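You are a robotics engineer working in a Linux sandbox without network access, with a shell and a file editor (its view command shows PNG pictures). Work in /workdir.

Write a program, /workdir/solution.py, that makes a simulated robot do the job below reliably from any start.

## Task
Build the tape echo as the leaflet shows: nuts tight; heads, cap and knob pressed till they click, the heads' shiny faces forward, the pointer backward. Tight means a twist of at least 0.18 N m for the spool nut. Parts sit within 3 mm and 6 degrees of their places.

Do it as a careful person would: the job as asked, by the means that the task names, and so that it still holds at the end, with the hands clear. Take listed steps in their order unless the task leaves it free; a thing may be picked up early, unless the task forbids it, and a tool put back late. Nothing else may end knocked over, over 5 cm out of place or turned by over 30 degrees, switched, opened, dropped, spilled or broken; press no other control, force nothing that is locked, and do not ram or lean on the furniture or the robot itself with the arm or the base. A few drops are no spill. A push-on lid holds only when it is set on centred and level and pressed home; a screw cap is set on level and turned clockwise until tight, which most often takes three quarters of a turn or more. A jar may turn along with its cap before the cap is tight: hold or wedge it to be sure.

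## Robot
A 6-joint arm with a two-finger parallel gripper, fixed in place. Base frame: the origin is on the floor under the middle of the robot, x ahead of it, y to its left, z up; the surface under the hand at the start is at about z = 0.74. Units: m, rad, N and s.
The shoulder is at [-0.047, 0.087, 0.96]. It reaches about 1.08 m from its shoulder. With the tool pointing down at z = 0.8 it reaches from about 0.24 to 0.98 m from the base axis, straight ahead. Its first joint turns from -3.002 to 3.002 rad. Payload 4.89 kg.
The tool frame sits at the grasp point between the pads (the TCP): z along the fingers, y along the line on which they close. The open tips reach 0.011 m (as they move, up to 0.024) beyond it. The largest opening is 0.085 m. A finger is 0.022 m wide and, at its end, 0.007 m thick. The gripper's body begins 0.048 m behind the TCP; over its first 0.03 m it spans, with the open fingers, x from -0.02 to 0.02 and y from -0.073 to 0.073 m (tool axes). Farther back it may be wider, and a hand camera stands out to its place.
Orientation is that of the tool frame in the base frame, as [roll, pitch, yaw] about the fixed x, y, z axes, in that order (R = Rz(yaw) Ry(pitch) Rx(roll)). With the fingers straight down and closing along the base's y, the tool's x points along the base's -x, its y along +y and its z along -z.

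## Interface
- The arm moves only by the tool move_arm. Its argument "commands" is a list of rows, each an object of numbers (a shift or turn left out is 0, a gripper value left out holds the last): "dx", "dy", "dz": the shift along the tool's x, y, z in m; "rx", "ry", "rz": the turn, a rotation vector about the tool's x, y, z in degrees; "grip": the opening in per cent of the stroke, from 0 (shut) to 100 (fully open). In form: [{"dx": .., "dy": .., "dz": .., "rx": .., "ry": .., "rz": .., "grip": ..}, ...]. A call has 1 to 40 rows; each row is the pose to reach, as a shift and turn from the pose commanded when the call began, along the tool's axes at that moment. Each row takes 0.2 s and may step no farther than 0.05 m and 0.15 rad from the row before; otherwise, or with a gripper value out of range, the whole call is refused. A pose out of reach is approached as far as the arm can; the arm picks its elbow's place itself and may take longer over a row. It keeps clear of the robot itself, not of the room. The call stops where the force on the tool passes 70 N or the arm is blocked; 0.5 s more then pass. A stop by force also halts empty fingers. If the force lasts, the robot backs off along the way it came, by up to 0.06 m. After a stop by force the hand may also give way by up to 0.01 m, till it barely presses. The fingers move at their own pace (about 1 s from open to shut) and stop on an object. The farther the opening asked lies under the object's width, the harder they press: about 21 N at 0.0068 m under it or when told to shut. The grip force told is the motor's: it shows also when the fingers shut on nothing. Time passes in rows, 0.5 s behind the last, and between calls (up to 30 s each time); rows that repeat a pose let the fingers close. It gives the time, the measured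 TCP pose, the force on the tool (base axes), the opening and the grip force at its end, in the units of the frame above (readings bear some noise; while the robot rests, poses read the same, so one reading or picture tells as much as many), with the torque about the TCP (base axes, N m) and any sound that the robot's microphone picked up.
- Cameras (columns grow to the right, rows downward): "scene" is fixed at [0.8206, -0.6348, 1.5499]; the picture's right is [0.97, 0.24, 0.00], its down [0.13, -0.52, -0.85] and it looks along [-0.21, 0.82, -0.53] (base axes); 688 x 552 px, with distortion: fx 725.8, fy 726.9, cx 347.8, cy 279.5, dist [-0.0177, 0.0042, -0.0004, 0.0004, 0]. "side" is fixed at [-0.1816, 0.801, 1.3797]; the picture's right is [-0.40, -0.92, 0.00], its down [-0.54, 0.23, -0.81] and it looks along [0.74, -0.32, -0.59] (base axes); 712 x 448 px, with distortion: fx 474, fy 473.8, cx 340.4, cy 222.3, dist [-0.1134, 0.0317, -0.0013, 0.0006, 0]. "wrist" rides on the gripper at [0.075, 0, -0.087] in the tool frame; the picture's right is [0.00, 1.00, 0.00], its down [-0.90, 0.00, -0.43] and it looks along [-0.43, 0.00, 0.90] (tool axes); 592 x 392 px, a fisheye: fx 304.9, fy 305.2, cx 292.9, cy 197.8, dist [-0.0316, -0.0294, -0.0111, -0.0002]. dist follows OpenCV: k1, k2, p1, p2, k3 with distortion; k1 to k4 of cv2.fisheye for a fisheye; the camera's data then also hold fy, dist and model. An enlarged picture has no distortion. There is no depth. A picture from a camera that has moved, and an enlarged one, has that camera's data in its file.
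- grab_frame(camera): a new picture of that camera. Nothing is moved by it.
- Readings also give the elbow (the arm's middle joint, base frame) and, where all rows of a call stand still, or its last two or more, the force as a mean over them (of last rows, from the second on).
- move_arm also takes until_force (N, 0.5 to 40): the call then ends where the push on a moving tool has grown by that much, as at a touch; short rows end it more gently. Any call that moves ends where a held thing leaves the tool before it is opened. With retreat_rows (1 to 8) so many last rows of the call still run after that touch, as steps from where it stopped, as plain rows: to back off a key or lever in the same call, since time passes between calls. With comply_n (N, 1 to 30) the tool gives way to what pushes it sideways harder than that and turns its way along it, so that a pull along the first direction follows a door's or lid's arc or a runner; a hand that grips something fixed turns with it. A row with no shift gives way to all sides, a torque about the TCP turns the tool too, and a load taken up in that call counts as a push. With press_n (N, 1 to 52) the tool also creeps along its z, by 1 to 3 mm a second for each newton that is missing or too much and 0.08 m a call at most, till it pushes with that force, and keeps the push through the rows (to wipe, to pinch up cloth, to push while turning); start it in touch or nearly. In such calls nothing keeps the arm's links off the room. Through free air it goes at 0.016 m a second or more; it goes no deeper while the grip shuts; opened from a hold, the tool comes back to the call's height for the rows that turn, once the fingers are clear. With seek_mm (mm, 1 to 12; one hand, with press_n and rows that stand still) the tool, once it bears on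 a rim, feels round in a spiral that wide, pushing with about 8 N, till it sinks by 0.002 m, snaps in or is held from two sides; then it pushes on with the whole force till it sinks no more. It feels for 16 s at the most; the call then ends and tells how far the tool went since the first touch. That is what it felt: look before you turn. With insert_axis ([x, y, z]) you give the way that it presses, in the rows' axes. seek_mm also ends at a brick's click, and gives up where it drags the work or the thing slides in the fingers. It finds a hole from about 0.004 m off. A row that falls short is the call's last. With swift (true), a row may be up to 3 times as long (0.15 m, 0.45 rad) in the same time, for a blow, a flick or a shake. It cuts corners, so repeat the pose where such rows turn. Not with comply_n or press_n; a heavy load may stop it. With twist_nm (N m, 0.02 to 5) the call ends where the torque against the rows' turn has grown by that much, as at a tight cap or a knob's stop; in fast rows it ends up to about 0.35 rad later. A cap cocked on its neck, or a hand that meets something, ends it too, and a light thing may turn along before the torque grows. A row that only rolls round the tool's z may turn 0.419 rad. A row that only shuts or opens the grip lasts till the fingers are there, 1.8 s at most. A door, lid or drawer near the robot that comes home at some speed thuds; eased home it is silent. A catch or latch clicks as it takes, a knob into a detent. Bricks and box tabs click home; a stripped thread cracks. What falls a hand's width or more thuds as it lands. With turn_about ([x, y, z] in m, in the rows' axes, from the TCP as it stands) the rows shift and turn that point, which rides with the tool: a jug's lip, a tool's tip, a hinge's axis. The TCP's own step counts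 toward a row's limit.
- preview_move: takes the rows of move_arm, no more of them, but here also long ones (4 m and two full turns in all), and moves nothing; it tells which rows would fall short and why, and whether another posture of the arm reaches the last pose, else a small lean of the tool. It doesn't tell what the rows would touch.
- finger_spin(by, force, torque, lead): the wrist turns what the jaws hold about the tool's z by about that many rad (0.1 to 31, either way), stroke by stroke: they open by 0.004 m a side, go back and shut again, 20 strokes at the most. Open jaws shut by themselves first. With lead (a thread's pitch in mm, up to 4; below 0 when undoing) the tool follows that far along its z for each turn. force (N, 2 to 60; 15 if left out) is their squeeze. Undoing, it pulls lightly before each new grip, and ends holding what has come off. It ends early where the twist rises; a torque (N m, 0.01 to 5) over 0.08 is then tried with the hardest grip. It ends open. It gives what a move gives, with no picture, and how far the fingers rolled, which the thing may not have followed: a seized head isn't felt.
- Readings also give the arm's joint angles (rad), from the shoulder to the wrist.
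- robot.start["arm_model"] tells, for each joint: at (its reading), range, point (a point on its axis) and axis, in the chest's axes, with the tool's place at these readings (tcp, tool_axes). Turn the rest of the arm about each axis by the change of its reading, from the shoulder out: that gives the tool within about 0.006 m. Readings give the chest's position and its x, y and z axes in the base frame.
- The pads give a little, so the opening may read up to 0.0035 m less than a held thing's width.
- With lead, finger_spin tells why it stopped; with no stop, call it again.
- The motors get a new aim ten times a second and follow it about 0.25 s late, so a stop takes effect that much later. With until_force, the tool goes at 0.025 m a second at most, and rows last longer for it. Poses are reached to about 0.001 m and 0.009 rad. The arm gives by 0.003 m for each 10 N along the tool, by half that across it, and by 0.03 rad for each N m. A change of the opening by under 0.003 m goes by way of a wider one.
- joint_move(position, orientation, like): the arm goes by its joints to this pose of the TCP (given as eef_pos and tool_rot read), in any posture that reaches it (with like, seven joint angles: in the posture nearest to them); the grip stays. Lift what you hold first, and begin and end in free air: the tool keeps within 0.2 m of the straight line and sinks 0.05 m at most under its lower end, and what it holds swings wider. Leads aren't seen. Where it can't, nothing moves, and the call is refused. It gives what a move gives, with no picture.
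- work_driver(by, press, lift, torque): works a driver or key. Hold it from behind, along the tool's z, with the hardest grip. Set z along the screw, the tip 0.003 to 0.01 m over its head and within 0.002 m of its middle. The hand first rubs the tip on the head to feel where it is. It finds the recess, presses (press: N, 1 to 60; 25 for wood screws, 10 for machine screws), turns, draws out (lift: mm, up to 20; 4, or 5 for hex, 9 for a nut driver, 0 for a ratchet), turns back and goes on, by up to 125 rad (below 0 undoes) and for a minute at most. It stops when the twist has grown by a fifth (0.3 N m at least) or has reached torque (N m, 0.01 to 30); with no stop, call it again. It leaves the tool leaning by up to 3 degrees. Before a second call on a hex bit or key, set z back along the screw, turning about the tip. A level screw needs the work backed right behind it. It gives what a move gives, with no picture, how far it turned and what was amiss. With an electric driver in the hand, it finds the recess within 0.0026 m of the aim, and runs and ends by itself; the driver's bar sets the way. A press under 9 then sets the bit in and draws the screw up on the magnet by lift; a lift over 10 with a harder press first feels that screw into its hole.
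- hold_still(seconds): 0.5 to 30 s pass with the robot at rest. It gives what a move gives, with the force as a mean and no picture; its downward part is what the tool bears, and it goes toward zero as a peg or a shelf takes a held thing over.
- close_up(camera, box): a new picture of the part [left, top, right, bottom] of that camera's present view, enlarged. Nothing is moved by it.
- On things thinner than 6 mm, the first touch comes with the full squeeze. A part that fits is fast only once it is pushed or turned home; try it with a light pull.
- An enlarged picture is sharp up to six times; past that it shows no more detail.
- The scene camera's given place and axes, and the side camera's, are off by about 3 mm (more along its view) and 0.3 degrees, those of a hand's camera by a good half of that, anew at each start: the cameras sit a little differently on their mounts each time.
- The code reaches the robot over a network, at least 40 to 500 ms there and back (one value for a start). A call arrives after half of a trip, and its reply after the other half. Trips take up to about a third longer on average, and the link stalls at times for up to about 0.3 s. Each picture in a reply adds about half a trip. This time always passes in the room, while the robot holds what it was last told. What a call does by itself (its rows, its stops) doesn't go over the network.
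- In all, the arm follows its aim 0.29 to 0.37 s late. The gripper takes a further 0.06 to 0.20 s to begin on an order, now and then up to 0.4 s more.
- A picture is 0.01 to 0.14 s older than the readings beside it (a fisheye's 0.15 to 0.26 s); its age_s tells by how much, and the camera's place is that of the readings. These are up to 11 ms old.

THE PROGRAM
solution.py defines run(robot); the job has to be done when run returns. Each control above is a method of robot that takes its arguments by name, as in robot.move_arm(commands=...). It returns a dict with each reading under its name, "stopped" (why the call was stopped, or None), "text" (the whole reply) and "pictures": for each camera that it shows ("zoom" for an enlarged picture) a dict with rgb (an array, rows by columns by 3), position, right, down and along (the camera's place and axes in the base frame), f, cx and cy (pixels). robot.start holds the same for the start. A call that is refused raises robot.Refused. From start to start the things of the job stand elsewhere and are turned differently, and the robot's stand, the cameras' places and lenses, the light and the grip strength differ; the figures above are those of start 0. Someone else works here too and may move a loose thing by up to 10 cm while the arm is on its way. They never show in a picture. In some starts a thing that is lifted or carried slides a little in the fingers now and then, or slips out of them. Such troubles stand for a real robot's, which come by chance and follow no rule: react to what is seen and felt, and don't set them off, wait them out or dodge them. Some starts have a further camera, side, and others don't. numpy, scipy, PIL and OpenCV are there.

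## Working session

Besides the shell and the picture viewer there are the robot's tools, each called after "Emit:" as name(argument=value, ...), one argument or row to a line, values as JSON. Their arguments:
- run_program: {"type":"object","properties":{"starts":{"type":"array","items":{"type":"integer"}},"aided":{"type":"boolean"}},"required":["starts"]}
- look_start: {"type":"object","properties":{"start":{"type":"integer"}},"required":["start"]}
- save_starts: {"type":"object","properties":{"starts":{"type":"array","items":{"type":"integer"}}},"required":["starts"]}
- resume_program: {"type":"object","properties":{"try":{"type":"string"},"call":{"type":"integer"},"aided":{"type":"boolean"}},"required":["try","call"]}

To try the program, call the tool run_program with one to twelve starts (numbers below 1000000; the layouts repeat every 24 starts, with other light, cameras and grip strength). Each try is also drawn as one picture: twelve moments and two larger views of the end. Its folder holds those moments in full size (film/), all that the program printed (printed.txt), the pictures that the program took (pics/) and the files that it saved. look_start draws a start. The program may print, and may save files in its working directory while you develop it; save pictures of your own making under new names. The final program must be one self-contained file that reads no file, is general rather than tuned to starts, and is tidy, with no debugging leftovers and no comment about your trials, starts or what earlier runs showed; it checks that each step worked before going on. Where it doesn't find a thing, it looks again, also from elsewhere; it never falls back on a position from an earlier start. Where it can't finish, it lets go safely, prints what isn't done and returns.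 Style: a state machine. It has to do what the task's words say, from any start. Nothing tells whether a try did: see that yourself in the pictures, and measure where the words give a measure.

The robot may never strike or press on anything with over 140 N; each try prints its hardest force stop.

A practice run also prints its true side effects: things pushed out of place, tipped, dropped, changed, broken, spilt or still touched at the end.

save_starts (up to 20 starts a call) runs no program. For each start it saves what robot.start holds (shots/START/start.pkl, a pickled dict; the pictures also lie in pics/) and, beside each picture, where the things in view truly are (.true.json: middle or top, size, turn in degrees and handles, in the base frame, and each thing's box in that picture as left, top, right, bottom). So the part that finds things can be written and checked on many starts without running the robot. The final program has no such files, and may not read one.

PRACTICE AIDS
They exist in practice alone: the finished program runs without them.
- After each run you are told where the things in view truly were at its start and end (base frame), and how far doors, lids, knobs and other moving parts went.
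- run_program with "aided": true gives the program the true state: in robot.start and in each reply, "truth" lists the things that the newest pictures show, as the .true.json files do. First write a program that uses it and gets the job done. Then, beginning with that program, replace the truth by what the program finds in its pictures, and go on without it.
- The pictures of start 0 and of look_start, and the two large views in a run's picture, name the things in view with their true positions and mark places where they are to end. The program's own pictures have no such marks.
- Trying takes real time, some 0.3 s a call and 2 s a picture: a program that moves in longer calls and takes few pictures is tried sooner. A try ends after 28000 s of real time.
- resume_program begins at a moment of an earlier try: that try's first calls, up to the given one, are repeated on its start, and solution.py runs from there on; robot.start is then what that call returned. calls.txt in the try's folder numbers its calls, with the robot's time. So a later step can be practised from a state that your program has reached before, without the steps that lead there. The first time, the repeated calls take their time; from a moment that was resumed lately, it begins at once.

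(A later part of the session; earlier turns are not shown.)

```bash
cd /workdir; cat src/40_parts.py src/45_search.py
```

```text
# ---------------------------------------------------------------- the parts

# Colours as the lowest and the highest (lightness, redness, blueness); see View.colours.
RED = (-2.0, 0.4, -0.25), (0.5, 1.3, 0.25)
YELLOW = (-1.5, -0.02, -1.5), (0.5, 0.25, -0.5)
GREEN = (-2.0, -0.8, -0.55), (0.2, -0.33, -0.08)
BLUE = (-1.6, -0.6, 0.28), (0.5, -0.12, 0.7)
BRASS = (-1.9, -0.12, -0.8), (0.7, 0.28, -0.22)
WHITE = (-0.55, -0.08, -0.1), (0.8, 0.12, 0.2)
METAL = (-1.0, -0.08, -0.06), (0.8, 0.1, 0.2)
DARK_INK = (-2.5, -0.08, -0.7), (-0.8, 0.2, 0.25)
PALE_INK = (-1.0, -0.12, -0.15), (0.8, 0.2, 0.2)
BLACK = (-2.5, -0.08, -0.15), (-0.85, 0.15, 0.25)
MIRROR = (-1.3, -0.12, -0.15), (0.8, 0.15, 0.22)
ANY = (-9, -9, -9), (9, 9, 9)

LETTER_E = [[(-4.5, -5.5), (4.4, -5.5), (4.4, -3.6), (-2.2, -3.6), (-2.2, -0.95), (3.7, -0.95), (3.7, 0.95),
             (-2.2, 0.95), (-2.2, 3.6), (4.4, 3.6), (4.4, 5.5), (-4.5, 5.5)]]
LETTER_P = [[(-4.65, -5.5), (-2.35, -5.5), (-2.35, -1.6), (1.6, -1.6), (3.7, -0.6), (4.6, 2), (3.7, 4.6),
             (1.6, 5.5), (-4.65, 5.5)], [(-2.35, 0.25), (1.2, 0.25), (2.3, 2), (1.2, 3.65), (-2.35, 3.65)]]
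LETTER_R = [[(-4.5, -5.15), (-2.3, -5.15), (-2.3, -1.2), (0.2, -1.2), (2.4, -5.15), (4.9, -5.15), (2.3, -0.7),
             (4.2, 0.8), (4.2, 3.4), (1.8, 5.15), (-4.5, 5.15)],
            [(-2.3, 0.5), (1.1, 0.5), (2.1, 2), (1.1, 3.45), (-2.3, 3.45)]]
TURNED, FLIPPED = np.diag([-1.0, -1, 1]), np.diag([1.0, -1, -1])


def likeness(colours, span):
    """How well colours lie within a span (..., 2, 3), from 0 to 1."""
    excess = np.maximum(np.maximum(span[..., 0, :] - colours, colours - span[..., 1, :]), 0) / (0.3, 0.1, 0.12)
    return np.exp(-dot(excess, excess))


class Kind:
    """A sort of part: its shape (from the middle of its underside), its paint and its symmetry.

    `patches` are (colour, outline) on its flat faces, later ones over earlier ones. A `round_` kind looks
    the same at any turn about its axis; `same` is a half turn that leaves it as it was, and `twin` one
    that changes only its paint.
    """

    def __init__(self, name, colour, cylinders=(), boxes=(), patches=(), lines=(), round_=True, same=None,
                 twin=None, step=1.5):
        self.name, self.round, self.twin = name, round_, twin
        self.same = np.array([np.eye(3)] + ([] if same is None else [same]))
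        self.shape = Shape(cylinders, boxes, [outline for _, outline in patches] + list(lines), step)
        self.palette = list(dict.fromkeys([colour] + [paint for paint, _ in patches]))
        skin = self.shape.skin()
        self.hull = np.vstack([skin, self.shape.points])
        marks = [Shape(lines=[outline], step=0.5).points for _, outline in patches]
        marks = [np.stack(np.meshgrid(*(np.arange(low, high + 1e-6, 0.6 * step * MM) for low, high
                                        in zip(mark.min(0), mark.max(0)))), -1).reshape(-1, 3) for mark in marks]
        skin = np.vstack([skin[norm(skin[:, None] - self.shape.points).min(1) > 0.9 * step * MM], *marks])
        paint, keep = np.zeros(len(skin), int), np.ones(len(skin), bool)
        for patch, outline in patches:
            outline = np.array(outline)
            axis = np.ptp(outline, axis=0).argmin()
            flat = np.delete(outline, axis, 1).astype(np.float32)
            for i in np.flatnonzero(np.abs(skin[:, axis] / MM - outline[0, axis]) < 1):
                depth = cv2.pointPolygonTest(flat, tuple(np.delete(skin[i], axis) / MM), True)
                paint[i] = self.palette.index(patch) if depth > 0 else paint[i]
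                keep[i] &= abs(depth) > 0.5 and (depth < 0 or patch is not ANY)
        self.skin, self.paint = skin[keep], paint[keep]
        self.normals, self.palette = self.shape.normals(self.skin), np.array(self.palette)
        turns = spin(np.arange(0, 360, 10) * DEG)
        size = np.ptp(self.shape.bounds, axis=0)
        sides = swing(np.vstack([np.eye(3), -np.eye(3)])[np.tile(size < 3 * size.min(), 2)], UP)
        self.rests = self._distinct(turns @ sides[:, None])
        tilts = turn(np.array([0, 18, 34])[:, None, None] * DEG * turns[::3, :, 0])
        self.leanings = self._distinct(tilts[:, :, None] @ turns[::1 if same is not None else 2])

    def _distinct(self, rotations):
        kept = rotations.reshape(-1, 3, 3)[:1]
        for R in rotations.reshape(-1, 3, 3):
            if self.angle(kept, R).min() > 4 * DEG:
                kept = np.concatenate([kept, [R]])
        return kept

    def slant(self, a, b):
        """The least angle between the axes in two ways of standing (of `a` there may be many)."""
        return np.arccos(np.clip(dot((a[..., None, :, :] @ self.same)[..., 2], b[:, 2]).max(-1), -1, 1))

    def angle(self, a, b):
        """The least angle between two ways of standing (of `a` there may be many)."""
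        cosine = ((a[..., None, :, :] @ self.same * b).sum((-1, -2)).max(-1) - 1) / 2
        return self.slant(a, b) if self.round else np.arccos(np.clip(cosine, -1, 1))

    def leans(self, R):
        """Tells whether a way of standing is none of those on level ground."""
        rolls = len(self.shape.cylinders) and abs(R[2, 2]) < np.sin(3 * DEG)
        return np.abs(R[2]).max() < np.cos(3 * DEG) and not rolls

    def faces(self, eye, stride=1):
        """Tells which points of the skin face the eyes (..., 3) in the part's frame."""
        eye, skin = eye[..., None, :], self.skin[::stride]
        return (dot(unit(eye - skin), self.normals[::stride]) > 0.3) & ~self.shape.blocks(skin, eye)


def bore(radius, height):
    return [(ANY, circle(radius, 0)), (ANY, circle(radius, height))]


def head(name, colour, ink, letter):
    plate = [(x, -11.3, z) for x, z, _ in rectangle(0, 15.25, 12, 8.5)]
    strokes = [(paint, [(x, y, 21) for x, y in line + line[:1]]) for paint, line in zip((ink, colour), letter)]
    return Kind(name, colour, boxes=[((-8.95, -11, 0), (8.95, 11, 20.5))], round_=False, twin=Pose(R=TURNED),
                patches=[(MIRROR, plate), *strokes, *((ANY, circle(2.1, 0, 0, y)) for y in (-5, 5))],
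                lines=[rectangle(0, 0, 17.9, 22, 9.8)])


def spool(name, colour, core):
    return Kind(name, colour, [(29, 0, 1.8), (core, 1.8, 11.2), (29, 11.2, 13)], patches=bore(4.4, 13),
                same=FLIPPED, step=2.5)


ERASE = head("erase head", RED, PALE_INK, LETTER_E)
RECORD = head("record head", YELLOW, DARK_INK, LETTER_R)
PLAY = head("play head", GREEN, PALE_INK, LETTER_P)
COVER = Kind("head cover", BLACK, round_=False, same=TURNED, step=3,
             boxes=[((-45.5, -17, 20), (45.5, 17, 28))]
             + [((x, -17, 0), (x + 2, 17, 20)) for x in (-45.5, 43.5)]
             + [((x, -10, 0), (x + 15, 10, 3.3)) for x in (-60.5, 45.5)],
             patches=[(MIRROR, rectangle(0, 0, 74, 6, 28.2))]
             + [(ANY, circle(3.75, z, x)) for x in (-53, 53) for z in (0, 3.3)])
ROLLER = Kind("guide roller", WHITE, [(11, 0, 3), (9, 3, 14), (11, 14, 17)], patches=bore(3.4, 17), same=FLIPPED)
SLEEVE = Kind("capstan sleeve", BRASS, [(8, 0, 18)], patches=bore(3.4, 18), same=FLIPPED)
PINCH = Kind("pinch roller", BLACK, [(15.5, 0, 16)], same=FLIPPED,
             patches=[(METAL, circle(7, z)) for z in (0, 16)] + bore(3.4, 16))
CAP = Kind("roller cap", MIRROR, [(9, 0, 11.6)], patches=[(ANY, circle(3.3, 0))])
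FULL_SPOOL, EMPTY_SPOOL = spool("full spool", RED, 25), spool("empty spool", BLUE, 10)
NUT = Kind("spool nut", METAL, [(7, 0, 3), (13, 3, 12)], patches=bore(3.3, 12))
KNOB = Kind("speed knob", BLACK, [(14, 0, 3), (11.8, 3, 17.5)], round_=False,
            patches=[(WHITE, rectangle(0, 6.65, 1.8, 11.7, 18)), (ANY, circle(3.3, 0))])


class Seat:
    """Where a part belongs, in mm in the deck's frame; at the height `entry` it meets the top of its post."""

    def __init__(self, kind, place, height, entry, clicks=False, screws=False):
        self.kind, self.clicks, self.screws = kind, clicks, screws
        self.place, self.entry = Pose(np.array([*place, height]) * MM), (entry - height) * MM
        self.name = f"{kind.name} at {place[0]}, {place[1]} mm on the deck"
        self.turns = (spin(np.arange(0, 360 if kind.round else 1, 10) * DEG)[:, None] @ kind.same).reshape(-1, 3, 3)


# The leaflet's steps, in their order.
SEATS = [*(Seat(kind, (x, -50), 0, 8.3, clicks=True) for kind, x in zip((ERASE, RECORD, PLAY), HEAD_X)),
         Seat(COVER, (-18, -50), 0, 13.5),
         *(Seat(ROLLER, place, 3.7, 26) for place in GUIDE_POSTS),
         Seat(SLEEVE, CAPSTAN, 3.7, 26),
         Seat(PINCH, PINCH_POST, 3.7, 31),
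         Seat(CAP, PINCH_POST, 22.5, 31, clicks=True),
         *(Seat(kind, place, 5, 32) for kind, place in zip((FULL_SPOOL, EMPTY_SPOOL), SPINDLES)),
         *(Seat(NUT, place, 18.5, 32, screws=True) for place in SPINDLES),
         Seat(KNOB, SHAFT, 3.7, 12, clicks=True)]


# ---------------------------------------------------------------- finding parts in pictures

REACHES = np.array([2.2, 1.5, 1.0, 0.7]) * MM
LEVEL, FREE = np.array([0, 0, 20, 200, 200, 0]), np.full(6, 0.3)
BELIEVED = 0.33


class Part:
    """A part in some pose, weighed against views.

    `score` is the share of its edges and colours that they bear out; `weight`, which also grows with
    the length of these edges, decides between rival accounts of the same spot.
    """

    def __init__(self, kind, pose, views=()):
        self.kind, self.pose, self.score, self.weight = kind, pose, 0.0, 0.0
        if views:
            skin, matches, facing = pose(kind.skin), [], 0
            for view in views:
                seen = kind.faces(pose.local(view.camera.p))
                matches.extend(likeness(view.colours(skin), kind.palette[kind.paint])[seen & view.shows(skin)])
                facing += seen.sum()
            distance = np.mean([norm(view.camera.p - pose.p) for view in views])
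            share, length = support(kind.shape, pose, views, 0.2 * MM + 0.0015 * distance)
            self.score = share * np.sum(matches) / np.sqrt((len(matches) + 1) * (facing + 1))
            self.weight = self.score * length ** 0.25 * (1 if kind.slant(pose.R, np.eye(3)) < 2 * DEG else 0.93)

    def middle(self):
        return self.pose(self.kind.shape.middle)

    def covers(self, points, margin):
        return self.kind.shape.distance(self.pose.local(points)).min() < margin

    def overlaps(self, other):
        apart = norm(self.middle() - other.middle())
        return apart < self.kind.shape.radius + other.kind.shape.radius and (
            apart < 12 * MM or any(a.covers(b.pose(b.kind.hull), -2.5 * MM) for a, b in ((self, other), (other, self))))


def spots(view, deck, on_deck):
    """Places on the bench where the picture has edges in all directions, each as (strength, point)."""
    scale = view.scale(view.on_level(view.size / 2, deck.p[2] + BOARD_Z * MM))
    shrink = min(1.0, 1 / (MM * scale))
    tone = cv2.resize(view.tone, None, fx=shrink, fy=shrink, interpolation=cv2.INTER_AREA)
    dy, dx = np.gradient(cv2.GaussianBlur(tone, (0, 0), 0.7), axis=(0, 1))
    energy = dot(dx, dx) + dot(dy, dy) + 0.06 ** 2
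    xx, xy, yy = (cv2.GaussianBlur(dot(a, b) / energy, (0, 0), 9) for a, b in ((dx, dx), (dx, dy), (dy, dy)))
    strength = (xx + yy) / 2 - np.hypot((xx - yy) / 2, xy)
    rows, columns = np.nonzero((strength == ndimage.maximum_filter(strength, 11)) & (strength > 0.045))
    pixels = (np.c_[columns, rows] + 0.5) / shrink
    points = view.on_level(pixels, deck.p[2] + (BOARD_Z + 4) * MM)
    high = view.on_level(pixels, deck.p[2] + 10 * MM)
    over_deck = floor_under(deck, high) > deck.p[2] - MM
    points[over_deck] = high[over_deck]
    good = on_bench(deck, points, 8 * MM) & view.shows(points, 8) & (on_deck | ~over_deck)
    return list(zip((strength[rows, columns] * (1 - view.rim(points) ** 2 / 2))[good], points[good]))


def match(kind, view, point, rotations):
    """Slides the kind's outline and colours over the picture round a point, for each of the rotations.

    Gives for each rotation its best weight and where the part's middle then seems to be.
    """
    cell, body, shift = kind.shape.radius / 14, 15, 13
    way = point - view.camera.p
    frame = swing(view.camera.R[:, 2], unit(way)) @ view.camera.R
    axes = frame[:, :2]
    size = 2 * (body + shift) + 1
    ticks = (np.arange(2 * size) + 0.5 - size) * cell / 2
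    grid = point + np.stack(np.meshgrid(ticks, ticks), -1) @ axes.T
    tone, colours = (cv2.resize(image.astype(np.float32), (size, size), interpolation=cv2.INTER_AREA)
                     for image in (view.sample(view.tone, view.project(grid)), view.colours(grid)))
    dy, dx = np.gradient(cv2.GaussianBlur(tone, (0, 0), 0.6), axis=(0, 1))
    slopes = np.array([norm(dy * np.cos(a) - dx * np.sin(a)) for a in np.arange(8) * np.pi / 8])
    slopes = np.maximum(slopes - np.roll(slopes, 4, 0), 0)
    maps = np.concatenate([slopes / (slopes + 0.05), likeness(colours, kind.palette[:, None, None])])
    maps = np.where(view.shows(grid[::2, ::2]), maps, 0.35).astype(np.float32)
    windows = sliding_window_view(maps, (2 * shift + 1,) * 2, (1, 2)).reshape(-1, (2 * shift + 1) ** 2)

    eyes = kind.shape.middle - way @ rotations
    turned = rotations.swapaxes(1, 2) @ frame

    def slide(points, layers, seen):
        x, y, z = np.moveaxis((points - kind.shape.middle) @ turned, -1, 0)
        columns, rows = np.clip(np.rint([x, y] / (cell + cell * z / norm(way))).astype(int) + body, 0, 2 * body)
        cells = (layers * (2 * body + 1) + rows) * (2 * body + 1) + columns
        template = sparse.csr_matrix((np.ones(seen.sum(), np.float32), (np.nonzero(seen)[0], cells[seen])),
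                                     (len(rotations), len(windows)))
        return template @ windows / (seen.sum(1)[:, None] + 1)

    points, tangents, seen = kind.shape.outline(eyes)
    scores = slide(points, np.rint(heading(tangents @ turned) * 8 / np.pi).astype(int) % 8, seen)
    scores *= slide(kind.skin[::3], 8 + kind.paint[::3], kind.faces(eyes, 3))
    rows, columns = np.divmod(scores.argmax(1), 2 * shift + 1)
    return (scores.max(1) * (seen.sum(1) * kind.shape.step) ** 0.25,
            point + (np.c_[columns, rows] - shift) * cell @ axes.T)


class Footing:
    """What bears a leaning part: the table and the board's edge, or the deck's plate with its posts."""

    def __init__(self, kind, deck, point):
        self.hull, self.deck = kind.hull, deck
        self.levels = LEVELS[:1] if point[2] > deck.p[2] else LEVELS[1:]

    def contacts(self, pose):
        hull = self.deck.local(pose(self.hull))
        points = [hull[[level.distance(hull).argmin()]] for level in self.levels]
        return (self.deck(np.vstack(points)),
                np.vstack([level.normals(point) for level, point in zip(self.levels, points)]) @ self.deck.R.T,
                np.hstack([level.distance(point) for level, point in zip(self.levels, points)]))

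    def bears(self, pose, slack):
        return np.abs(self.contacts(pose)[2]).max() < slack


def standing(kind, R, eye, through, deck, leaning):
    """The poses in which a part, turned by R and seen with its middle in one direction, rests on something."""
    hull = (kind.hull - kind.shape.middle) @ R.T
    low = hull[:, 2].min()
    feet, poses = hull[hull[:, 2] < low + 2.5 * MM], []
    for level in deck.p[2] + np.array([0, BOARD_Z, TABLE_Z]) * MM:
        middle = eye + (through - eye) * (level - low - eye[2]) / (through - eye)[2]
        pose = Pose(middle - R @ kind.shape.middle, R)
        borne = feet[np.abs(floor_under(deck, middle + feet) - level) < MM]
        if not len(borne) or not on_bench(deck, middle + hull[::5], -2 * MM).all():
            continue
        if leaning:
            astride = R[2, 2] > 0.999 and len(borne) < len(feet) and not poses
            fitting = astride or Footing(kind, deck, middle).bears(pose, 7 * MM)
        else:
            balanced = (borne @ np.transpose(circle(1, 0))).max(0).min() > -4 * MM
            fitting = balanced and BENCH.distance(deck.local(middle + hull)).min() > -5 * MM
        poses += [pose] if fitting else []
    return poses


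def refit(kind, pose, views, deck, leaning):
    """Fits a kind from a rough pose to the views that show it best; gives the outcome and its twin."""
    views = sorted(views, key=lambda view: view.rim(pose(kind.shape.middle)))[:5]
    seen = np.array([view.shows(pose(kind.hull[::20])).mean() for view in views])
    views = [view for view, share in zip(views, seen) if share > max(0.4, 0.8 * seen.max())][:3]
    if not views:
        return []
    reaches = np.r_[np.sqrt(kind.shape.radius * MM) * np.array([0.9, 0.6]), REACHES]
    if leaning:
        footing = Footing(kind, deck, pose(kind.shape.middle))
        pose = fit(kind.shape, pose, views, np.repeat(reaches, (1, 2, 3, 2, 1, 1)), FREE, contacts=footing.contacts)
        if not footing.bears(pose, 3 * MM):
            return []
    else:
        pose = fit(kind.shape, pose, views, reaches, LEVEL)
    return [Part(kind, pose, views)] + ([] if kind.twin is None else [Part(kind, pose @ kind.twin, views)])


def accounts(kind, views, point, deck, leaning):
    """Yields lists of fitted parts of a kind that may lie at a point in the first view, the likeliest first."""
    rotations = kind.leanings if leaning else kind.rests
    weights, middles = match(kind, views[0], point, rotations)
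    weights *= np.where(rotations[:, 2, 2] > 0.999, 1, 0.85)
    least, left = max(0.15, 0.65 * weights.max()), 3 + leaning if kind.round else 5
    for best in np.argsort(-weights)[:100]:
        poses = weights[best] > least and standing(kind, rotations[best], views[0].camera.p, middles[best], deck, leaning)
        if poses and left:
            left -= 1
            weights[kind.slant(rotations, rotations[best]) < (14 if leaning else 35) * DEG] = 0
            yield [part for pose in poses for part in refit(kind, pose, views, deck, leaning)]


def recognise(kinds, views, point, deck, enough):
    """Accounts of what lies at a point in the first view, the best first.

    Leaning poses are tried at the edges of the board and on the deck, unless another has `enough` of a score.
    """
    ticks = np.arange(-12, 13) * MM
    colours = views[0].colours(point + np.stack(np.meshgrid(ticks, ticks, 0), -1)[:, :, 0])
    kinds = [kind for kind in kinds if (likeness(colours, kind.palette[0]) > 0.7).mean() > 0.08]
    around = floor_under(deck, point + np.array(circle(50, 0)) * MM)
    flat = np.ptp(around) == 0 and around[0] < deck.p[2]
    found = []
    for leaning in (False, True):
        if leaning and (flat or any(part.score > enough for part in found)):
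            break
        sources = [accounts(kind, views, point, deck, leaning) for kind in kinds]
        firsts = [next(source, []) for source in sources]
        found += sum(firsts, [])
        least = 0.7 * max([0.2] + [part.weight for part in found])
        for source, first in zip(sources, firsts):
            if len(kinds) == 1 or any(part.weight > least for part in first):
                found += sum(source, [])
    return sorted(found, key=lambda part: -part.weight)


def find_parts(wanted, views, deck, known=(), on_deck=False):
    """The parts of the wanted kinds (a list with repeats) in the views, other than the known ones."""
    seeds = sorted(((strength, point, view) for view in views for strength, point in spots(view, deck, on_deck)),
                   key=lambda seed: -seed[0])
    found, chosen, tried = [], [], []
    for _, point, view in seeds:
        sure = [part for part in chosen if part.score > 0.5]
        if len(sure) == len(wanted):
            break
        ray = point + np.linspace(-0.03, 0.03, 13)[:, None] * unit(point - view.camera.p)
        if any(part.covers(ray, 2 * MM) for part in [*sure, *known]) or sum(norm(point - p) < 12 * MM for p in tried) > 1:
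            continue
        tried.append(point)
        found += recognise(dict.fromkeys(wanted), [view] + [v for v in views if v is not view], point, deck, 0.55)
        chosen, left = [], list(wanted)
        for part in sorted(found, key=lambda part: -part.weight):
            if part.score > BELIEVED and part.kind in left and not any(map(part.overlaps, [*chosen, *known])):
                chosen.append(part)
                left.remove(part.kind)
    return chosen


def in_hand(kind, tool, hold, view):
    """A held part as a view shows it; `hold` is where it lay in the tool's frame, before it may have slid."""
    pose = tool @ hold
    pose = Pose(pose(kind.shape.middle), pose.R)
    stiff = np.array([0.3, 100, 0.3, 100, 1, 0.3 if kind is KNOB else 100])

    def settled(start, stiff):
        start = Pose(start.p - start.R @ kind.shape.middle, start.R)
        return Part(kind, fit(kind.shape, start, [view], np.r_[3 * MM, REACHES], stiff, tool.R), [view])

    kept = settled(pose, stiff + (0, 0, 60, 0, 30, 0))
    slid = max((settled(Pose(pose.p + tool.R @ (x * MM, 0, z * MM), turn(pitch * DEG * tool.R[:, 1]) @ pose.R), stiff)
                for x, z, pitch in itertools.product((-4, 0, 4), (-4, 0, 4, 8), (-14, 0, 14))),
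               key=lambda part: part.score)
    return slid if slid.score > 1.15 * kept.score else kept


def on_post(seat, deck, views):
    """The seat's part as views show it on its post, at any height."""
    kind, home = seat.kind, deck @ seat.place
    starts = [home.moved(rise * UP) @ twin for rise in np.arange(0, seat.entry + 3 * MM, 3 * MM)
              for twin in (Pose(), kind.twin) if twin]
    stiff = np.array([40, 40, 0.3, 60, 60, 0.3])
    return max((Part(kind, fit(kind.shape, start, views, np.r_[3 * MM, REACHES], stiff), views) for start in starts),
               key=lambda part: part.score)
```

```bash
cd /workdir; cat src/50_arm.py src/60_world.py src/65_grasps.py
```

```text
# ---------------------------------------------------------------- the arm and its hand

FULL_OPENING = 0.085
CAMERA = Pose([0.075, 0, -0.087], turn([0, -25.43 * DEG, 0]) @ spin(90 * DEG))
GIVE = np.array([0.15, 0.15, 0.3]) * MM

# The hand as balls (x, y, z, radius) in mm: the body from the TCP, a finger from its pad's face and tip.
BODY_BALLS = [(0, 0, -85, 40), (0, -35, -85, 22), (0, 35, -85, 22), (0, 0, -125, 45), (0, 0, -165, 45),
              (0, 0, -205, 50), (85, 0, -98, 25), (58, 0, -115, 16),
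              *((-46, y, z, 20) for y in (-8, 8) for z in (-88, -110))]
FINGER_BALLS = [*((x, y, z, 1) for x in (-10, -3.5, 3.5, 10) for y in (1, 6.5) for z in (-1, -8)),
                *((x, 1, z, 1) for x in (-10, 10) for z in (-16, -26, -36)),
                *((x, 9, z, 6) for x in (-3, 3) for z in (-10, -19, -28)),
                *((x, y, z, 11) for x in (-8, 8) for y, z in ((11, -44), (21, -52)))]


def tip_depth(gap):
    """How far the finger tips reach beyond the TCP at an opening."""
    return np.sqrt(0.0572 ** 2 - (gap / 2 - 0.0055) ** 2) - 0.0332


def hand_balls(gap, padding=0.0):
    """The hand's balls in the tool's frame; `padding` makes the fingers wider and thicker, not longer."""
    finger = np.array(FINGER_BALLS, float) * MM
    finger[:, 0] += padding * np.sign(finger[:, 0])
    finger[:, 1] += padding * (finger[:, 1] > 2 * MM)
    finger += [0, gap / 2, tip_depth(gap), 0]
    knuckle = np.array([0, gap / 2 + 0.025, tip_depth(gap) - 0.051, 0.012])
    lever = np.array([0, 0.061, -0.063 - 0.28 * gap, 0.014])
    finger = np.vstack([finger, [knuckle + share * (lever - knuckle) for share in (0.35, 0.7, 1)]])
    return np.vstack([finger, finger * (1, -1, 1, 1), np.array(BODY_BALLS) * MM + [0, 0, 0, padding]])


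def finger_shape(gap):
    """What the fingers hide from the hand's camera."""
    y, z = gap / 2 / MM, tip_depth(gap) / MM
    blocks = [(11.6, -0.2, 16, -40, 0.8), (21, -3, 45, -90, -35)]
    return Shape(boxes=[((-x, min(s * (y + a), s * (y + b)), z + c), (x, max(s * (y + a), s * (y + b)), z + d))
                        for x, a, b, c, d in blocks for s in (-1, 1)], edged=False)


def attitude(yaw, pitch):
    """Tool axes with the camera towards `yaw` and the fingers pitched away from the camera's side."""
    yaw, pitch = np.broadcast_arrays(yaw, pitch)
    return spin(yaw) @ turn(pitch[..., None] * [0, 1.0, 0]) @ np.diag([1.0, -1, -1])


def straight(start, end, step=0.04):
    """Poses on the straight way to the end, the end included."""
    twist = turn_of(start.R.T @ end.R)
    count = int(max(norm(end.p - start.p) / step, norm(twist) / 0.14)) + 1
    return [Pose(start.p + (end.p - start.p) * t, start.R @ turn(twist * t))
            for t in np.arange(1, count + 1) / count]


class Kinematics:
    """Closed-form kinematics of the arm (elbow up), with lengths taken from the robot's own model."""

    def __init__(self, start):
        model = start["arm_model"]
        chest = Pose(start["chest position"], np.transpose(start["chest axes"]))
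        points, axes = chest(model["point"]), np.array(model["axis"]) @ chest.R.T
        self.base = points[0]
        self.upper = norm(np.cross(points[3] - points[1], axes[1]))
        self.fore = norm(np.cross(points[4] - points[3], axes[1]))
        self.offset = (points[5] - points[0]) @ axes[1]
        self.wrist = abs((points[6] - points[5]) @ axes[5])
        self.hand = (chest(model["tcp"]) - points[5]) @ axes[6]
        self.limits = np.array(model["range"])[[0, 1, 3, 4, 5, 6]]

    def solve(self, p, R):
        """Joint angles (..., 6) for tool poses; NaN where a pose is out of reach."""
        x, z = R[..., 0], R[..., 2]
        w = p - self.hand * z - self.base
        with np.errstate(invalid="ignore", divide="ignore"):
            pan = heading(w) - np.arcsin(self.offset / norm(w[..., :2]))
            out = np.stack([np.cos(pan), np.sin(pan), 0 * pan], -1)
            lean = np.arctan2(dot(z, out), -z[..., 2])
            a = dot(w, out) - self.wrist * np.cos(lean)
            b = w[..., 2] - self.wrist * np.sin(lean)
            elbow = np.arccos((a * a + b * b - self.upper ** 2 - self.fore ** 2) / (2 * self.upper * self.fore))
            lift = np.arctan2(a, b) - np.arctan2(self.fore * np.sin(elbow), self.upper + self.fore * np.cos(elbow))
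            back = -(out * np.cos(lean)[..., None] + UP * np.sin(lean)[..., None])
            sway = np.arccos(dot(z, np.cross(UP, out)))
            roll = np.arctan2(dot(np.cross(back, x), z), dot(back, x))
        return np.stack([pan, lift, elbow, lift + elbow + lean, sway, roll], -1)

    def allows(self, q, bend=0.16):
        """Tells which joint angles keep off the joints' ends, the stretched elbow and the folded wrist."""
        return (((q > self.limits[:, 0] + 0.06) & (q < self.limits[:, 1] - 0.06)).all(-1) & (q[..., 2] > bend)
                & (q[..., 2] < 2.5) & (q[..., 3] < 3.0) & (np.abs(q[..., 4] - np.pi / 2) < 1.1))

    def chain(self, q):
        """Tool position, tool axes and points along the forearm and wrist for joint angles (..., 6)."""
        pan, lift, elbow, pitch, sway, roll = (q[..., i, None] for i in range(6))
        out = np.concatenate([np.cos(pan), np.sin(pan), 0 * pan], -1)
        side = np.cross(UP, out)
        lean = pitch - lift - elbow
        back = -(out * np.cos(lean) + UP * np.sin(lean))
        z = (out * np.sin(lean) - UP * np.cos(lean)) * np.sin(sway) + side * np.cos(sway)
        x = back * np.cos(roll) + np.cross(z, back) * np.sin(roll)
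        forearm = self.fore * (out * np.sin(lift + elbow) + UP * np.cos(lift + elbow))
        first = self.base + self.upper * (out * np.sin(lift) + UP * np.cos(lift)) + forearm
        second = first + self.offset * side
        last = second - self.wrist * back
        links = [first - share * forearm for share in (0, 0.25, 0.5)] + [(first + second) / 2, second, last]
        return last + self.hand * z, np.stack([x, np.cross(z, x), z], -1), np.stack(links, -2)

    def sweep(self, start, end):
        """Poses on the way by the joints to the end, the end included."""
        a, b = self.solve(start.p, start.R), self.solve(end.p, end.R)
        p, R, _ = self.chain(np.linspace(a, b, 201))
        effort = np.maximum(norm(np.diff(p, axis=0)) / 0.045, norm(turn_of(R[1:] @ R[:-1].swapaxes(1, 2))) / 0.14)
        effort = np.r_[0, np.cumsum(effort + 1e-9)]
        shares = np.interp(np.linspace(0, effort[-1], int(effort[-1]) + 2), effort, np.linspace(0, 1, 201))
        p, R, _ = self.chain(a + shares[1:, None] * (b - a))
        return [Pose(*pose) for pose in zip(p, R)]


class Arm:
    """The robot's controls, with moves given as tool poses in the base frame."""

    def __init__(self, robot):
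        self.robot = robot
        self.kinematics = Kinematics(robot.start)
        self.lens = robot.start["pictures"]["wrist"]
        self.heard = ""
        self._read(robot.start)
        self.aim, self.opening = self.pose, FULL_OPENING

    def _read(self, reply):
        self.pose = Pose(reply["eef_pos"], Rotation.from_euler("xyz", reply["tool_rot"]).as_matrix())
        self.force = np.array(reply.get("mean force", reply["ft_force"]), float)
        self.torque = np.array(reply["torque"], float)
        self.gap, self.squeeze, self.stopped = reply["finger_gap"], reply["gripper_force"], reply["stopped"]
        self.heard += str(reply.get("heard") or "")

    def joints(self):
        return self.kinematics.solve(self.aim.p, self.aim.R)

    def follow(self, poses, opening=None, rest=0, **options):
        """Runs through the poses, rests for some rows and tells whether nothing stopped the tool.

        The fingers narrow before the way and widen after it.
        """
        old = self.opening
        new = old if opening is None else float(np.clip(opening, 0, FULL_OPENING))
        steps = [(self.aim, new)] * (new < old) + [(pose, min(old, new)) for pose in poses]
        steps += [([self.aim, *poses][-1], new)] * max(rest, new > old)
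        for first in range(0, len(steps), 40):
            rows = []
            for pose, gap in steps[first:first + 40]:
                step = self.aim.inverse() @ pose
                values = np.round([*step.p, *turn_of(step.R) / DEG, gap / FULL_OPENING * 100], 6)
                rows.append(dict(zip(("dx", "dy", "dz", "rx", "ry", "rz", "grip"), map(float, values))))
            self._read(self.robot.move_arm(commands=rows, **options))
            self.opening = gap
            self._track(pose, "press_n" in options)
            if self.stopped:
                return False
        return True

    def _track(self, aim, crept=False):
        """Keeps `aim`, the pose that the next rows start from, in step with what the robot did."""
        loaded = norm(self.force) > 3
        commanded = self.pose.p - loaded * self.pose.R @ (GIVE * (self.force @ self.pose.R))
        turned = norm(turn_of(aim.R.T @ self.pose.R)) > (0.05 if loaded else 0.012)
        shifted = self.stopped or crept or norm(commanded - aim.p) > 3 * MM
        self.aim = Pose(commanded if shifted else aim.p, self.pose.R if turned else aim.R)

    def move(self, goal, step=0.04, **options):
        return self.follow(straight(self.aim, goal, step), **options)

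    def grip(self, opening):
        self.follow([], opening)

    def roll(self, angle, step=0.41, **options):
        """Turns the tool about its own axis and tells whether nothing stopped it."""
        count = int(abs(angle) / step) + 1
        rows = [{"rz": float(angle / DEG * (i + 1) / count)} for i in range(count)]
        self._read(self.robot.move_arm(commands=rows, **options))
        self._track(self.aim @ Pose(R=spin(angle)))
        return not self.stopped

    def press(self, force, **options):
        """Pushes with a force, then takes the load off again."""
        self.follow([], rest=8, press_n=force, **options)
        self.relax()

    def relax(self):
        if norm(self.force) > 3:
            self.move(Pose(self.pose.p, self.aim.R))

    def settle(self, goal, slack):
        """Corrects the tool's place until it lies within the slack (for each base axis) of the goal."""
        for _ in range(3):
            miss = goal.p - self.pose.p
            if (np.abs(miss) <= slack).all():
                break
            self.aim = Pose(goal.p - 0.8 * miss, self.aim.R)
            self.move(goal)

    def close_up(self, point, radius):
        """An enlarged picture from the hand's camera of what lies within a radius of a point."""
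        middle = (self.pose @ CAMERA).local(point)
        rim = middle + radius * np.array([(1, 0, 0), (0, 1, 0), (-1, 0, 0), (0, -1, 0)]) @ swing(UP, unit(middle)).T
        angle = np.arctan2(norm(rim[:, :2]), rim[:, 2])
        angle *= np.polyval([*self.lens["dist"][::-1], 1], angle ** 2)
        pixels = (self.lens["cx"], self.lens["cy"]) + self.lens["f"] * angle[:, None] * unit(rim[:, :2])
        size = np.array(self.lens["rgb"].shape[1::-1]) - 1
        low = np.clip(pixels.min(0), 0, size - 40)
        box = [int(value) for value in (*low, *np.clip(pixels.max(0), low + 40, size))]
        return self.robot.close_up(camera="wrist", box=box)["pictures"]["zoom"]


# ---------------------------------------------------------------- room to move

FAR = 0.03
SIGHT = turn([0, -9 * DEG, 0]) @ UP


class World:
    """The deck's place and the things on the bench; finds ways for the arm that touch none of them."""

    def __init__(self, kinematics, deck):
        self.kinematics = kinematics
        self.deck = deck
        self.loose, self.fitted = [], []

    def at(self, x, y, z):
        """A point given in mm in the deck's frame."""
        return self.deck(np.array([x, y, z]) * MM)

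    def fixtures(self):
        return [(BENCH, self.deck), (POSTS, self.deck), (LEAFLET, self.deck @ LEAFLET_FOOT), (ROOM, self.deck)]

    def bodies(self, without=None):
        return self.fixtures() + [(part.kind.shape, part.pose) for part in self.loose + self.fitted
                                  if part is not without]

    def room(self, centres, radii, without=None):
        """The least gap between balls (..., balls, 3) and the things around, up to FAR."""
        points, radii = centres.reshape(-1, 3), np.broadcast_to(radii, centres.shape[:-1]).ravel()
        lows, highs = points.T - radii - FAR, points.T + radii + FAR
        gaps = np.full(len(points), FAR)
        for shape, pose in self.bodies(without):
            corners = pose(shape.corners)
            low, high = corners.min(0), corners.max(0)
            near = np.flatnonzero((lows[2] < high[2]) & (lows[0] < high[0]) & (highs[0] > low[0])
                                  & (lows[1] < high[1]) & (highs[1] > low[1]))
            if len(near):
                gaps[near] = np.minimum(gaps[near], shape.distance(pose.local(points[near])) - radii[near])
        return gaps.reshape(centres.shape[:-1]).min(-1)

    def clearance(self, p, R, balls, without=None):
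        """The room left by the arm and the hand's balls at many tool poses; -1 where out of reach."""
        q = self.kinematics.solve(p, R)
        reached = self.kinematics.allows(q)
        result = np.full(len(p), -1.0)
        centres = p[reached, None] + balls[:, :3] @ R[reached].swapaxes(1, 2)
        result[reached] = np.minimum(self.room(centres, balls[:, 3], without),
                                     self.room(self.kinematics.chain(q[reached])[2], 0.07))
        return result

    def raised(self, pose, height, inward):
        """The pose lifted to a height over the plate and drawn towards the robot until it is in reach."""
        home = unit((self.kinematics.base - pose.p) * (1, 1, 0))
        up = UP * max(0.0, self.deck.p[2] + height - pose.p[2])
        for pull in np.arange(inward, 0.4, 0.015):
            if self.kinematics.allows(self.kinematics.solve(pose.p + up + pull * home, pose.R), 0.22):
                return pose.moved(up + pull * home)
        return pose

    def route(self, start, goal, balls, without=None):
        """Poses that lead clear of everything from the start to the goal, or None."""
        for height, inward in ((-1, 0), (0.07, 0), (0.1, 0), (0.14, 0), (0.14, 0.06), (0.2, 0.12), (0.25, 0.25)):
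            first, second = self.raised(start, height, inward), self.raised(goal, height, inward)
            if not np.isfinite([self.kinematics.solve(end.p, end.R) for end in (first, second)]).all():
                continue
            way = self.kinematics.sweep(first, second)
            if norm(first.p - start.p) > MM:
                way = straight(start, first, 0.03) + [first] + way
            if norm(second.p - goal.p) > MM:
                way = way + [second] + straight(second, goal, 0.03)
            fine = [start] + [pose for a, b in zip([start] + way, way) for pose in straight(a, b, 0.012)]
            p, R = np.array([pose.p for pose in fine]), np.array([pose.R for pose in fine])
            room = self.clearance(p, R, balls, without)
            wanted = np.minimum(room[0] + 0.25 * norm(p - p[0]), room[-1] + 0.25 * norm(p - p[-1]))
            if room[-1] > 0 and (room >= np.minimum(wanted, 0.014) - MM).all():
                return way
        return None

    def viewpoints(self, point, distance, side, q, balls):
        """Tool poses from which the hand's camera sees a point from about that side, the best first."""
        pitches = np.array([-23, -9, 5, 18, 32, 45]) * DEG
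        R = attitude(np.arange(0, 360, 15)[:, None] * DEG, pitches).reshape(-1, 3, 3)
        eyes = point - distance * R @ SIGHT
        p = eyes - R @ CAMERA.p
        good = self.clearance(p, R, balls) > 0.02
        for shape, pose in self.fixtures()[::2]:
            good &= ~shape.blocks(pose.local(point + 0 * eyes + 0.01 * UP), pose.local(eyes))
        cost = 5 * norm(unit(eyes - point) - unit(side)) + 0.4 * np.abs(self.kinematics.solve(p, R) - q).max(-1)
        return [Pose(p[i], R[i]) for i in np.argsort(cost) if good[i]]


# ---------------------------------------------------------------- choosing grasps

STANDOFF = 0.05
PAD = 11 * MM
FLOPS = np.arange(0, 41, 5) * DEG

# Ways of fitting the hand in, the roomiest first: (gap at each finger, padding, least room), in mm.
ROOMY, SNUG, TIGHT, GRAZING = np.array([(6, 3, 3), (4, 1, 2.5), (2.5, 0, 1.5), (2.5, 0, 0.3)]) * MM


class Grasp:
    """A tool pose on a part. A `direct` grasp takes it to its seat, any other to a place for a new grasp."""

    def __init__(self, tool, part, width, opening, direct):
        self.tool, self.width, self.opening, self.direct = tool, width, opening, direct
        self.hold = tool.inverse() @ part.pose


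def backed(pose, distance=STANDOFF):
    return pose.moved(-distance * pose.R[:, 2])


def pinches(kind):
    """Yields the ways of closing on a kind: tool axes, middle and (x, half width, z) of the points of touch."""
    shape = kind.shape
    if len(shape.cylinders):
        touch = np.array([(0, r, shape.middle[2] - z) for r, low, high, _, _ in shape.cylinders
                          for z in np.linspace(low, high, int((high - low) / MM) + 1)])
        for angle in np.arange(0, 360, 10) * DEG:
            yield spin(angle) @ FLIPPED, shape.middle, touch
    else:
        low, high = shape.boxes[0]
        for axes in [*spin(np.arange(4) * 90 * DEG) @ FLIPPED, turn([90 * DEG, 0, 0]), turn([-90 * DEG, 0, 0])]:
            x, y, z = np.abs((high - low) / 2 @ axes)
            if y < 0.035:
                touch = itertools.product(np.arange(MM - x, x, 2 * MM), [y], np.arange(MM - z, z, 2 * MM))
                yield axes, (low + high) / 2, np.array(list(touch))


def candidates(part):
    """All grasps from above that take a part well: tool places, tool axes, widths, widest widths and costs."""
    pitches = turn(np.arange(0, 360, 5)[:, None] * DEG * [0, 1, 0])
    across, along = [0, 3, -3, 6, -6, 10, -10, 20, -20], np.arange(-15, 6.1, 1.25)
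    offsets = np.array(list(itertools.product(across, [0], along))) * MM
    found = []
    for axes, middle, touch in pinches(part.kind):
        R = part.pose.R @ axes @ pitches
        for i in np.flatnonzero((R[:, 2, 2] < -0.35) & (np.abs(R[:, 2, 1]) < 0.6)):
            x, half, z = np.moveaxis(touch @ pitches[i] + offsets[:, None], -1, 0)
            inside = np.minimum(PAD - np.abs(x), -z)
            width = 2 * np.where(inside > -1.2 * MM, half, 0).max(1)
            held = (np.clip(inside / (6 * MM), 0, 1) * (2 * half > width[:, None] - 1e-4)).sum(1)
            good = (held > 0) & ((inside > 2 * MM) & (2 * half > width[:, None] - 1e-4)).any(1)
            place = offsets[good] + tip_depth(width[good])[:, None] * UP
            found.append((part.pose(middle) - place @ R[i].T, np.tile(R[i], (good.sum(), 1, 1)), width[good],
                          np.full(good.sum(), 2 * half.max()), held[good], offsets[good]))
    p, R, width, widest, held, offsets = map(np.concatenate, zip(*found))
    lean = np.arccos(np.minimum(-R[:, 2, 2], 1))
    cost = 1.5 * (1 - held / held.max()) + 150 * np.abs(offsets[:, 0]) - 5 * offsets[:, 2] + lean / 3 + lean ** 2 / 2
    return p, R, width, widest, cost


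def set_down_ways(part, p, R, width):
    """For grasps (p, R): the direction in the tool's frame to turn upward for setting the part down, and the
    angle through which it then still has to tip by itself (infinite where the hand would meet the table).

    A part that is upside down is first laid on its side.
    """
    axis = part.pose.R[:, 2] @ R
    size = np.ptp(part.kind.shape.bounds, axis=0)
    if part.kind.slant(part.pose.R, np.eye(3)) > 125 * DEG:
        side = unit(np.cross(axis, [0, 1, 0]))
        aims, most = [side, -side], 16 * DEG
    else:
        aims, most = [axis * same[2, 2] for same in part.kind.same], 0.75 * np.arctan2(size[:2].min(), size[2])
    balls = hand_balls(np.median(width), 2 * MM)
    hull = (part.pose(part.kind.shape.points[::3]) - p[:, None]) @ R
    ups, flops = np.zeros_like(p), np.full(len(p), np.inf)
    for flop, aim in itertools.product(FLOPS[FLOPS < most][::-1], aims):
        up = np.cos(flop) * aim + np.sin(flop) * unit(aim * aim[:, 2:] - UP)
        room = (up @ balls[:, :3].T - balls[:, 3]).min(1) - dot(hull, up[:, None]).min(1)
        good = (room > 2.5 * MM) & (up[:, 2] < -0.5)
        ups[good], flops[good] = up[good], flop
    return ups, flops


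def hand_room(world, p, R, width, opening, padding, without):
    """The least room for the hand at tool poses: shut, open, and on its way there along the fingers."""
    room = np.full(len(p), FAR)
    for gap, back in ((width, 0), (opening, 0), (opening, 0.3 * STANDOFF), (opening, STANDOFF)):
        rest = np.flatnonzero(room > 0)
        room[rest] = np.minimum(room[rest], world.clearance(p[rest] - back * R[rest, :, 2], R[rest],
                                                            hand_balls(gap, padding), without))
    return room


def seatings(world, seat, part, hold, width, q):
    """Poses of a held part in its seat that leave room for the hand, the best first."""
    seated = world.deck @ seat.place
    poses = [Pose(seated(part.kind.shape.middle - R @ part.kind.shape.middle), seated.R @ R) for R in seat.turns]
    tools = [pose @ hold.inverse() for pose in poses]
    p, R = np.array([tool.p for tool in tools]), np.array([tool.R for tool in tools])
    shut = hand_room(world, p, R, width, width + 8 * MM, 0, part)
    room = hand_room(world, p, R, width, width + 8 * MM, 4 * MM, part) + shut
    joints = world.kinematics.solve(p, R)
    cost = 0.1 * np.abs(joints - q).max(-1) - 150 * np.minimum(room, 8 * MM) + np.maximum(np.abs(joints[:, 5]) - 2.7, 0)
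    return [poses[i] for i in np.argsort(cost) if shut[i] > MM]


def resting_places(world, part, hold, width, q):
    """Tool poses that set a held part down on a free spot within easy reach, the best first."""
    tool = part.pose @ hold.inverse()
    (up,), (flop,) = set_down_ways(part, tool.p[None], tool.R[None], np.array([width]))
    up = up if np.isfinite(flop) else -UP
    spots = np.array([world.at(x, y, 0) for x in range(-420, 421, 30) for y in range(-260, 61, 20)])
    spots[:, 2] = floor_under(world.deck, spots)
    rings = spots[:, None] + np.array(circle(part.kind.shape.radius / MM + 30, 0)) * MM
    flat = (floor_under(world.deck, rings) == spots[:, 2:]).all(1) & (spots[:, 2] < world.deck.p[2])
    free = np.full(len(spots), 0.2)
    for other in world.loose:
        if other is not part:
            free = np.minimum(free, other.kind.shape.distance(other.pose.local(spots)) - part.kind.shape.radius)
    reach = norm((spots - world.kinematics.base)[:, :2])
    cost = norm(spots - part.pose.p) + 0.5 * norm(spots - world.deck.p) - 4 * np.minimum(free, 0.06)
    spots = spots[[i for i in np.argsort(cost) if flat[i] and free[i] > 0.025 and 0.36 < reach[i] < 0.85][:25]]
    R = spin(np.arange(0, 360, 20) * DEG) @ swing(up, UP)
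    lowest = (hold(part.kind.hull) @ up).min()
    p = spots[:, None] - R @ (hold(part.kind.shape.middle) + (lowest - hold(part.kind.shape.middle) @ up) * up)
    rank = np.repeat(np.arange(len(spots)), len(R))
    p, R = p.reshape(-1, 3), np.tile(R, (len(spots), 1, 1))
    room = hand_room(world, p + 4 * MM * UP, R, width, width + 12 * MM, 2 * MM, part)
    cost = 0.03 * rank + 0.2 * np.abs(world.kinematics.solve(p, R) - q).max(-1) - 100 * np.minimum(room, 6 * MM)
    return [Pose(p[i], R[i]) for i in np.argsort(cost) if room[i] > 0]


def grasps(world, part, seat, q, failed=()):
    """Yields grasps for a part, the best first; with no seat, only those that set it down elsewhere.

    Grasps like the `failed` ones come late.
    """
    found = candidates(part)
    rough = hand_balls(found[2].min())
    possible = world.clearance(*found[:2], rough[(rough[:, 3] > 0.03) | (rough[:, 2] > 0.018)][::2], part) > -MM
    if not possible.any():
        return
    p, R, width, widest, cost = (values[possible] for values in found)
    joints = world.kinematics.solve(p, R)
    cost += 0.08 * np.abs(joints - q).max(-1) + np.maximum(np.abs(joints[:, 5]) - 2.7, 0)
    for grasp in failed:
        cost += 1.5 * (np.abs(R[:, :, 1] @ grasp.tool.R[:, 1]) > 0.9) * (R[:, :, 2] @ grasp.tool.R[:, 2] > 0.97)
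    eyes = p + R @ (CAMERA.p - STANDOFF * UP)
    for shape, pose in world.fixtures()[::2]:
        cost += 2 * shape.blocks(pose.local(part.middle() + 0 * eyes), pose.local(eyes))
    axes = part.pose.R.T @ R
    skew = np.arccos(np.clip((-axes[:, 2, 2, None] * part.kind.same[:, 2, 2]).max(1), -1, 1))
    upright = part.kind.slant(part.pose.R, np.eye(3)) < 3 * DEG
    costs = {True: np.full(len(p), np.inf)}
    if seat and (upright or not (seat.clicks or seat.screws)):
        square = (np.abs(axes[:, 1, 1]) > 0.99) | bool(len(part.kind.shape.cylinders))
        costs[True] = np.where(square & (skew < (1 if seat.screws else 11) * DEG), cost + 6 * skew, np.inf)
    for direct, (gap, padding, least) in ((True, ROOMY), (True, SNUG), (False, ROOMY), (False, SNUG),
                                          (True, TIGHT), (False, TIGHT), (False, GRAZING)):
        if direct not in costs:
            costs[direct] = cost + 4 * set_down_ways(part, p, R, width)[1]
        order = np.argsort(costs[direct])[:np.isfinite(costs[direct]).sum()]
        failures = 0
        for chunk in np.array_split(order, len(order) // 400 + 1):
            room = np.zeros(len(p))
            for shut, wide in set(zip(width[chunk], widest[chunk])):
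                some = chunk[(width[chunk] == shut) & (widest[chunk] == wide)]
                room[some] = hand_room(world, p[some], R[some], shut, wide + 2 * gap, padding, part)
            for i in chunk[room[chunk] > least - 1e-5]:
                grasp = Grasp(Pose(p[i], R[i]), part, width[i], widest[i] + 2 * gap, direct)
                if (seatings(world, seat, part, grasp.hold, width[i], q) if direct else
                        resting_places(world, part, grasp.hold, width[i], q)):
                    yield grasp
                failures += 1
                if failures > 60:
                    break
            if failures > 60:
                break
```

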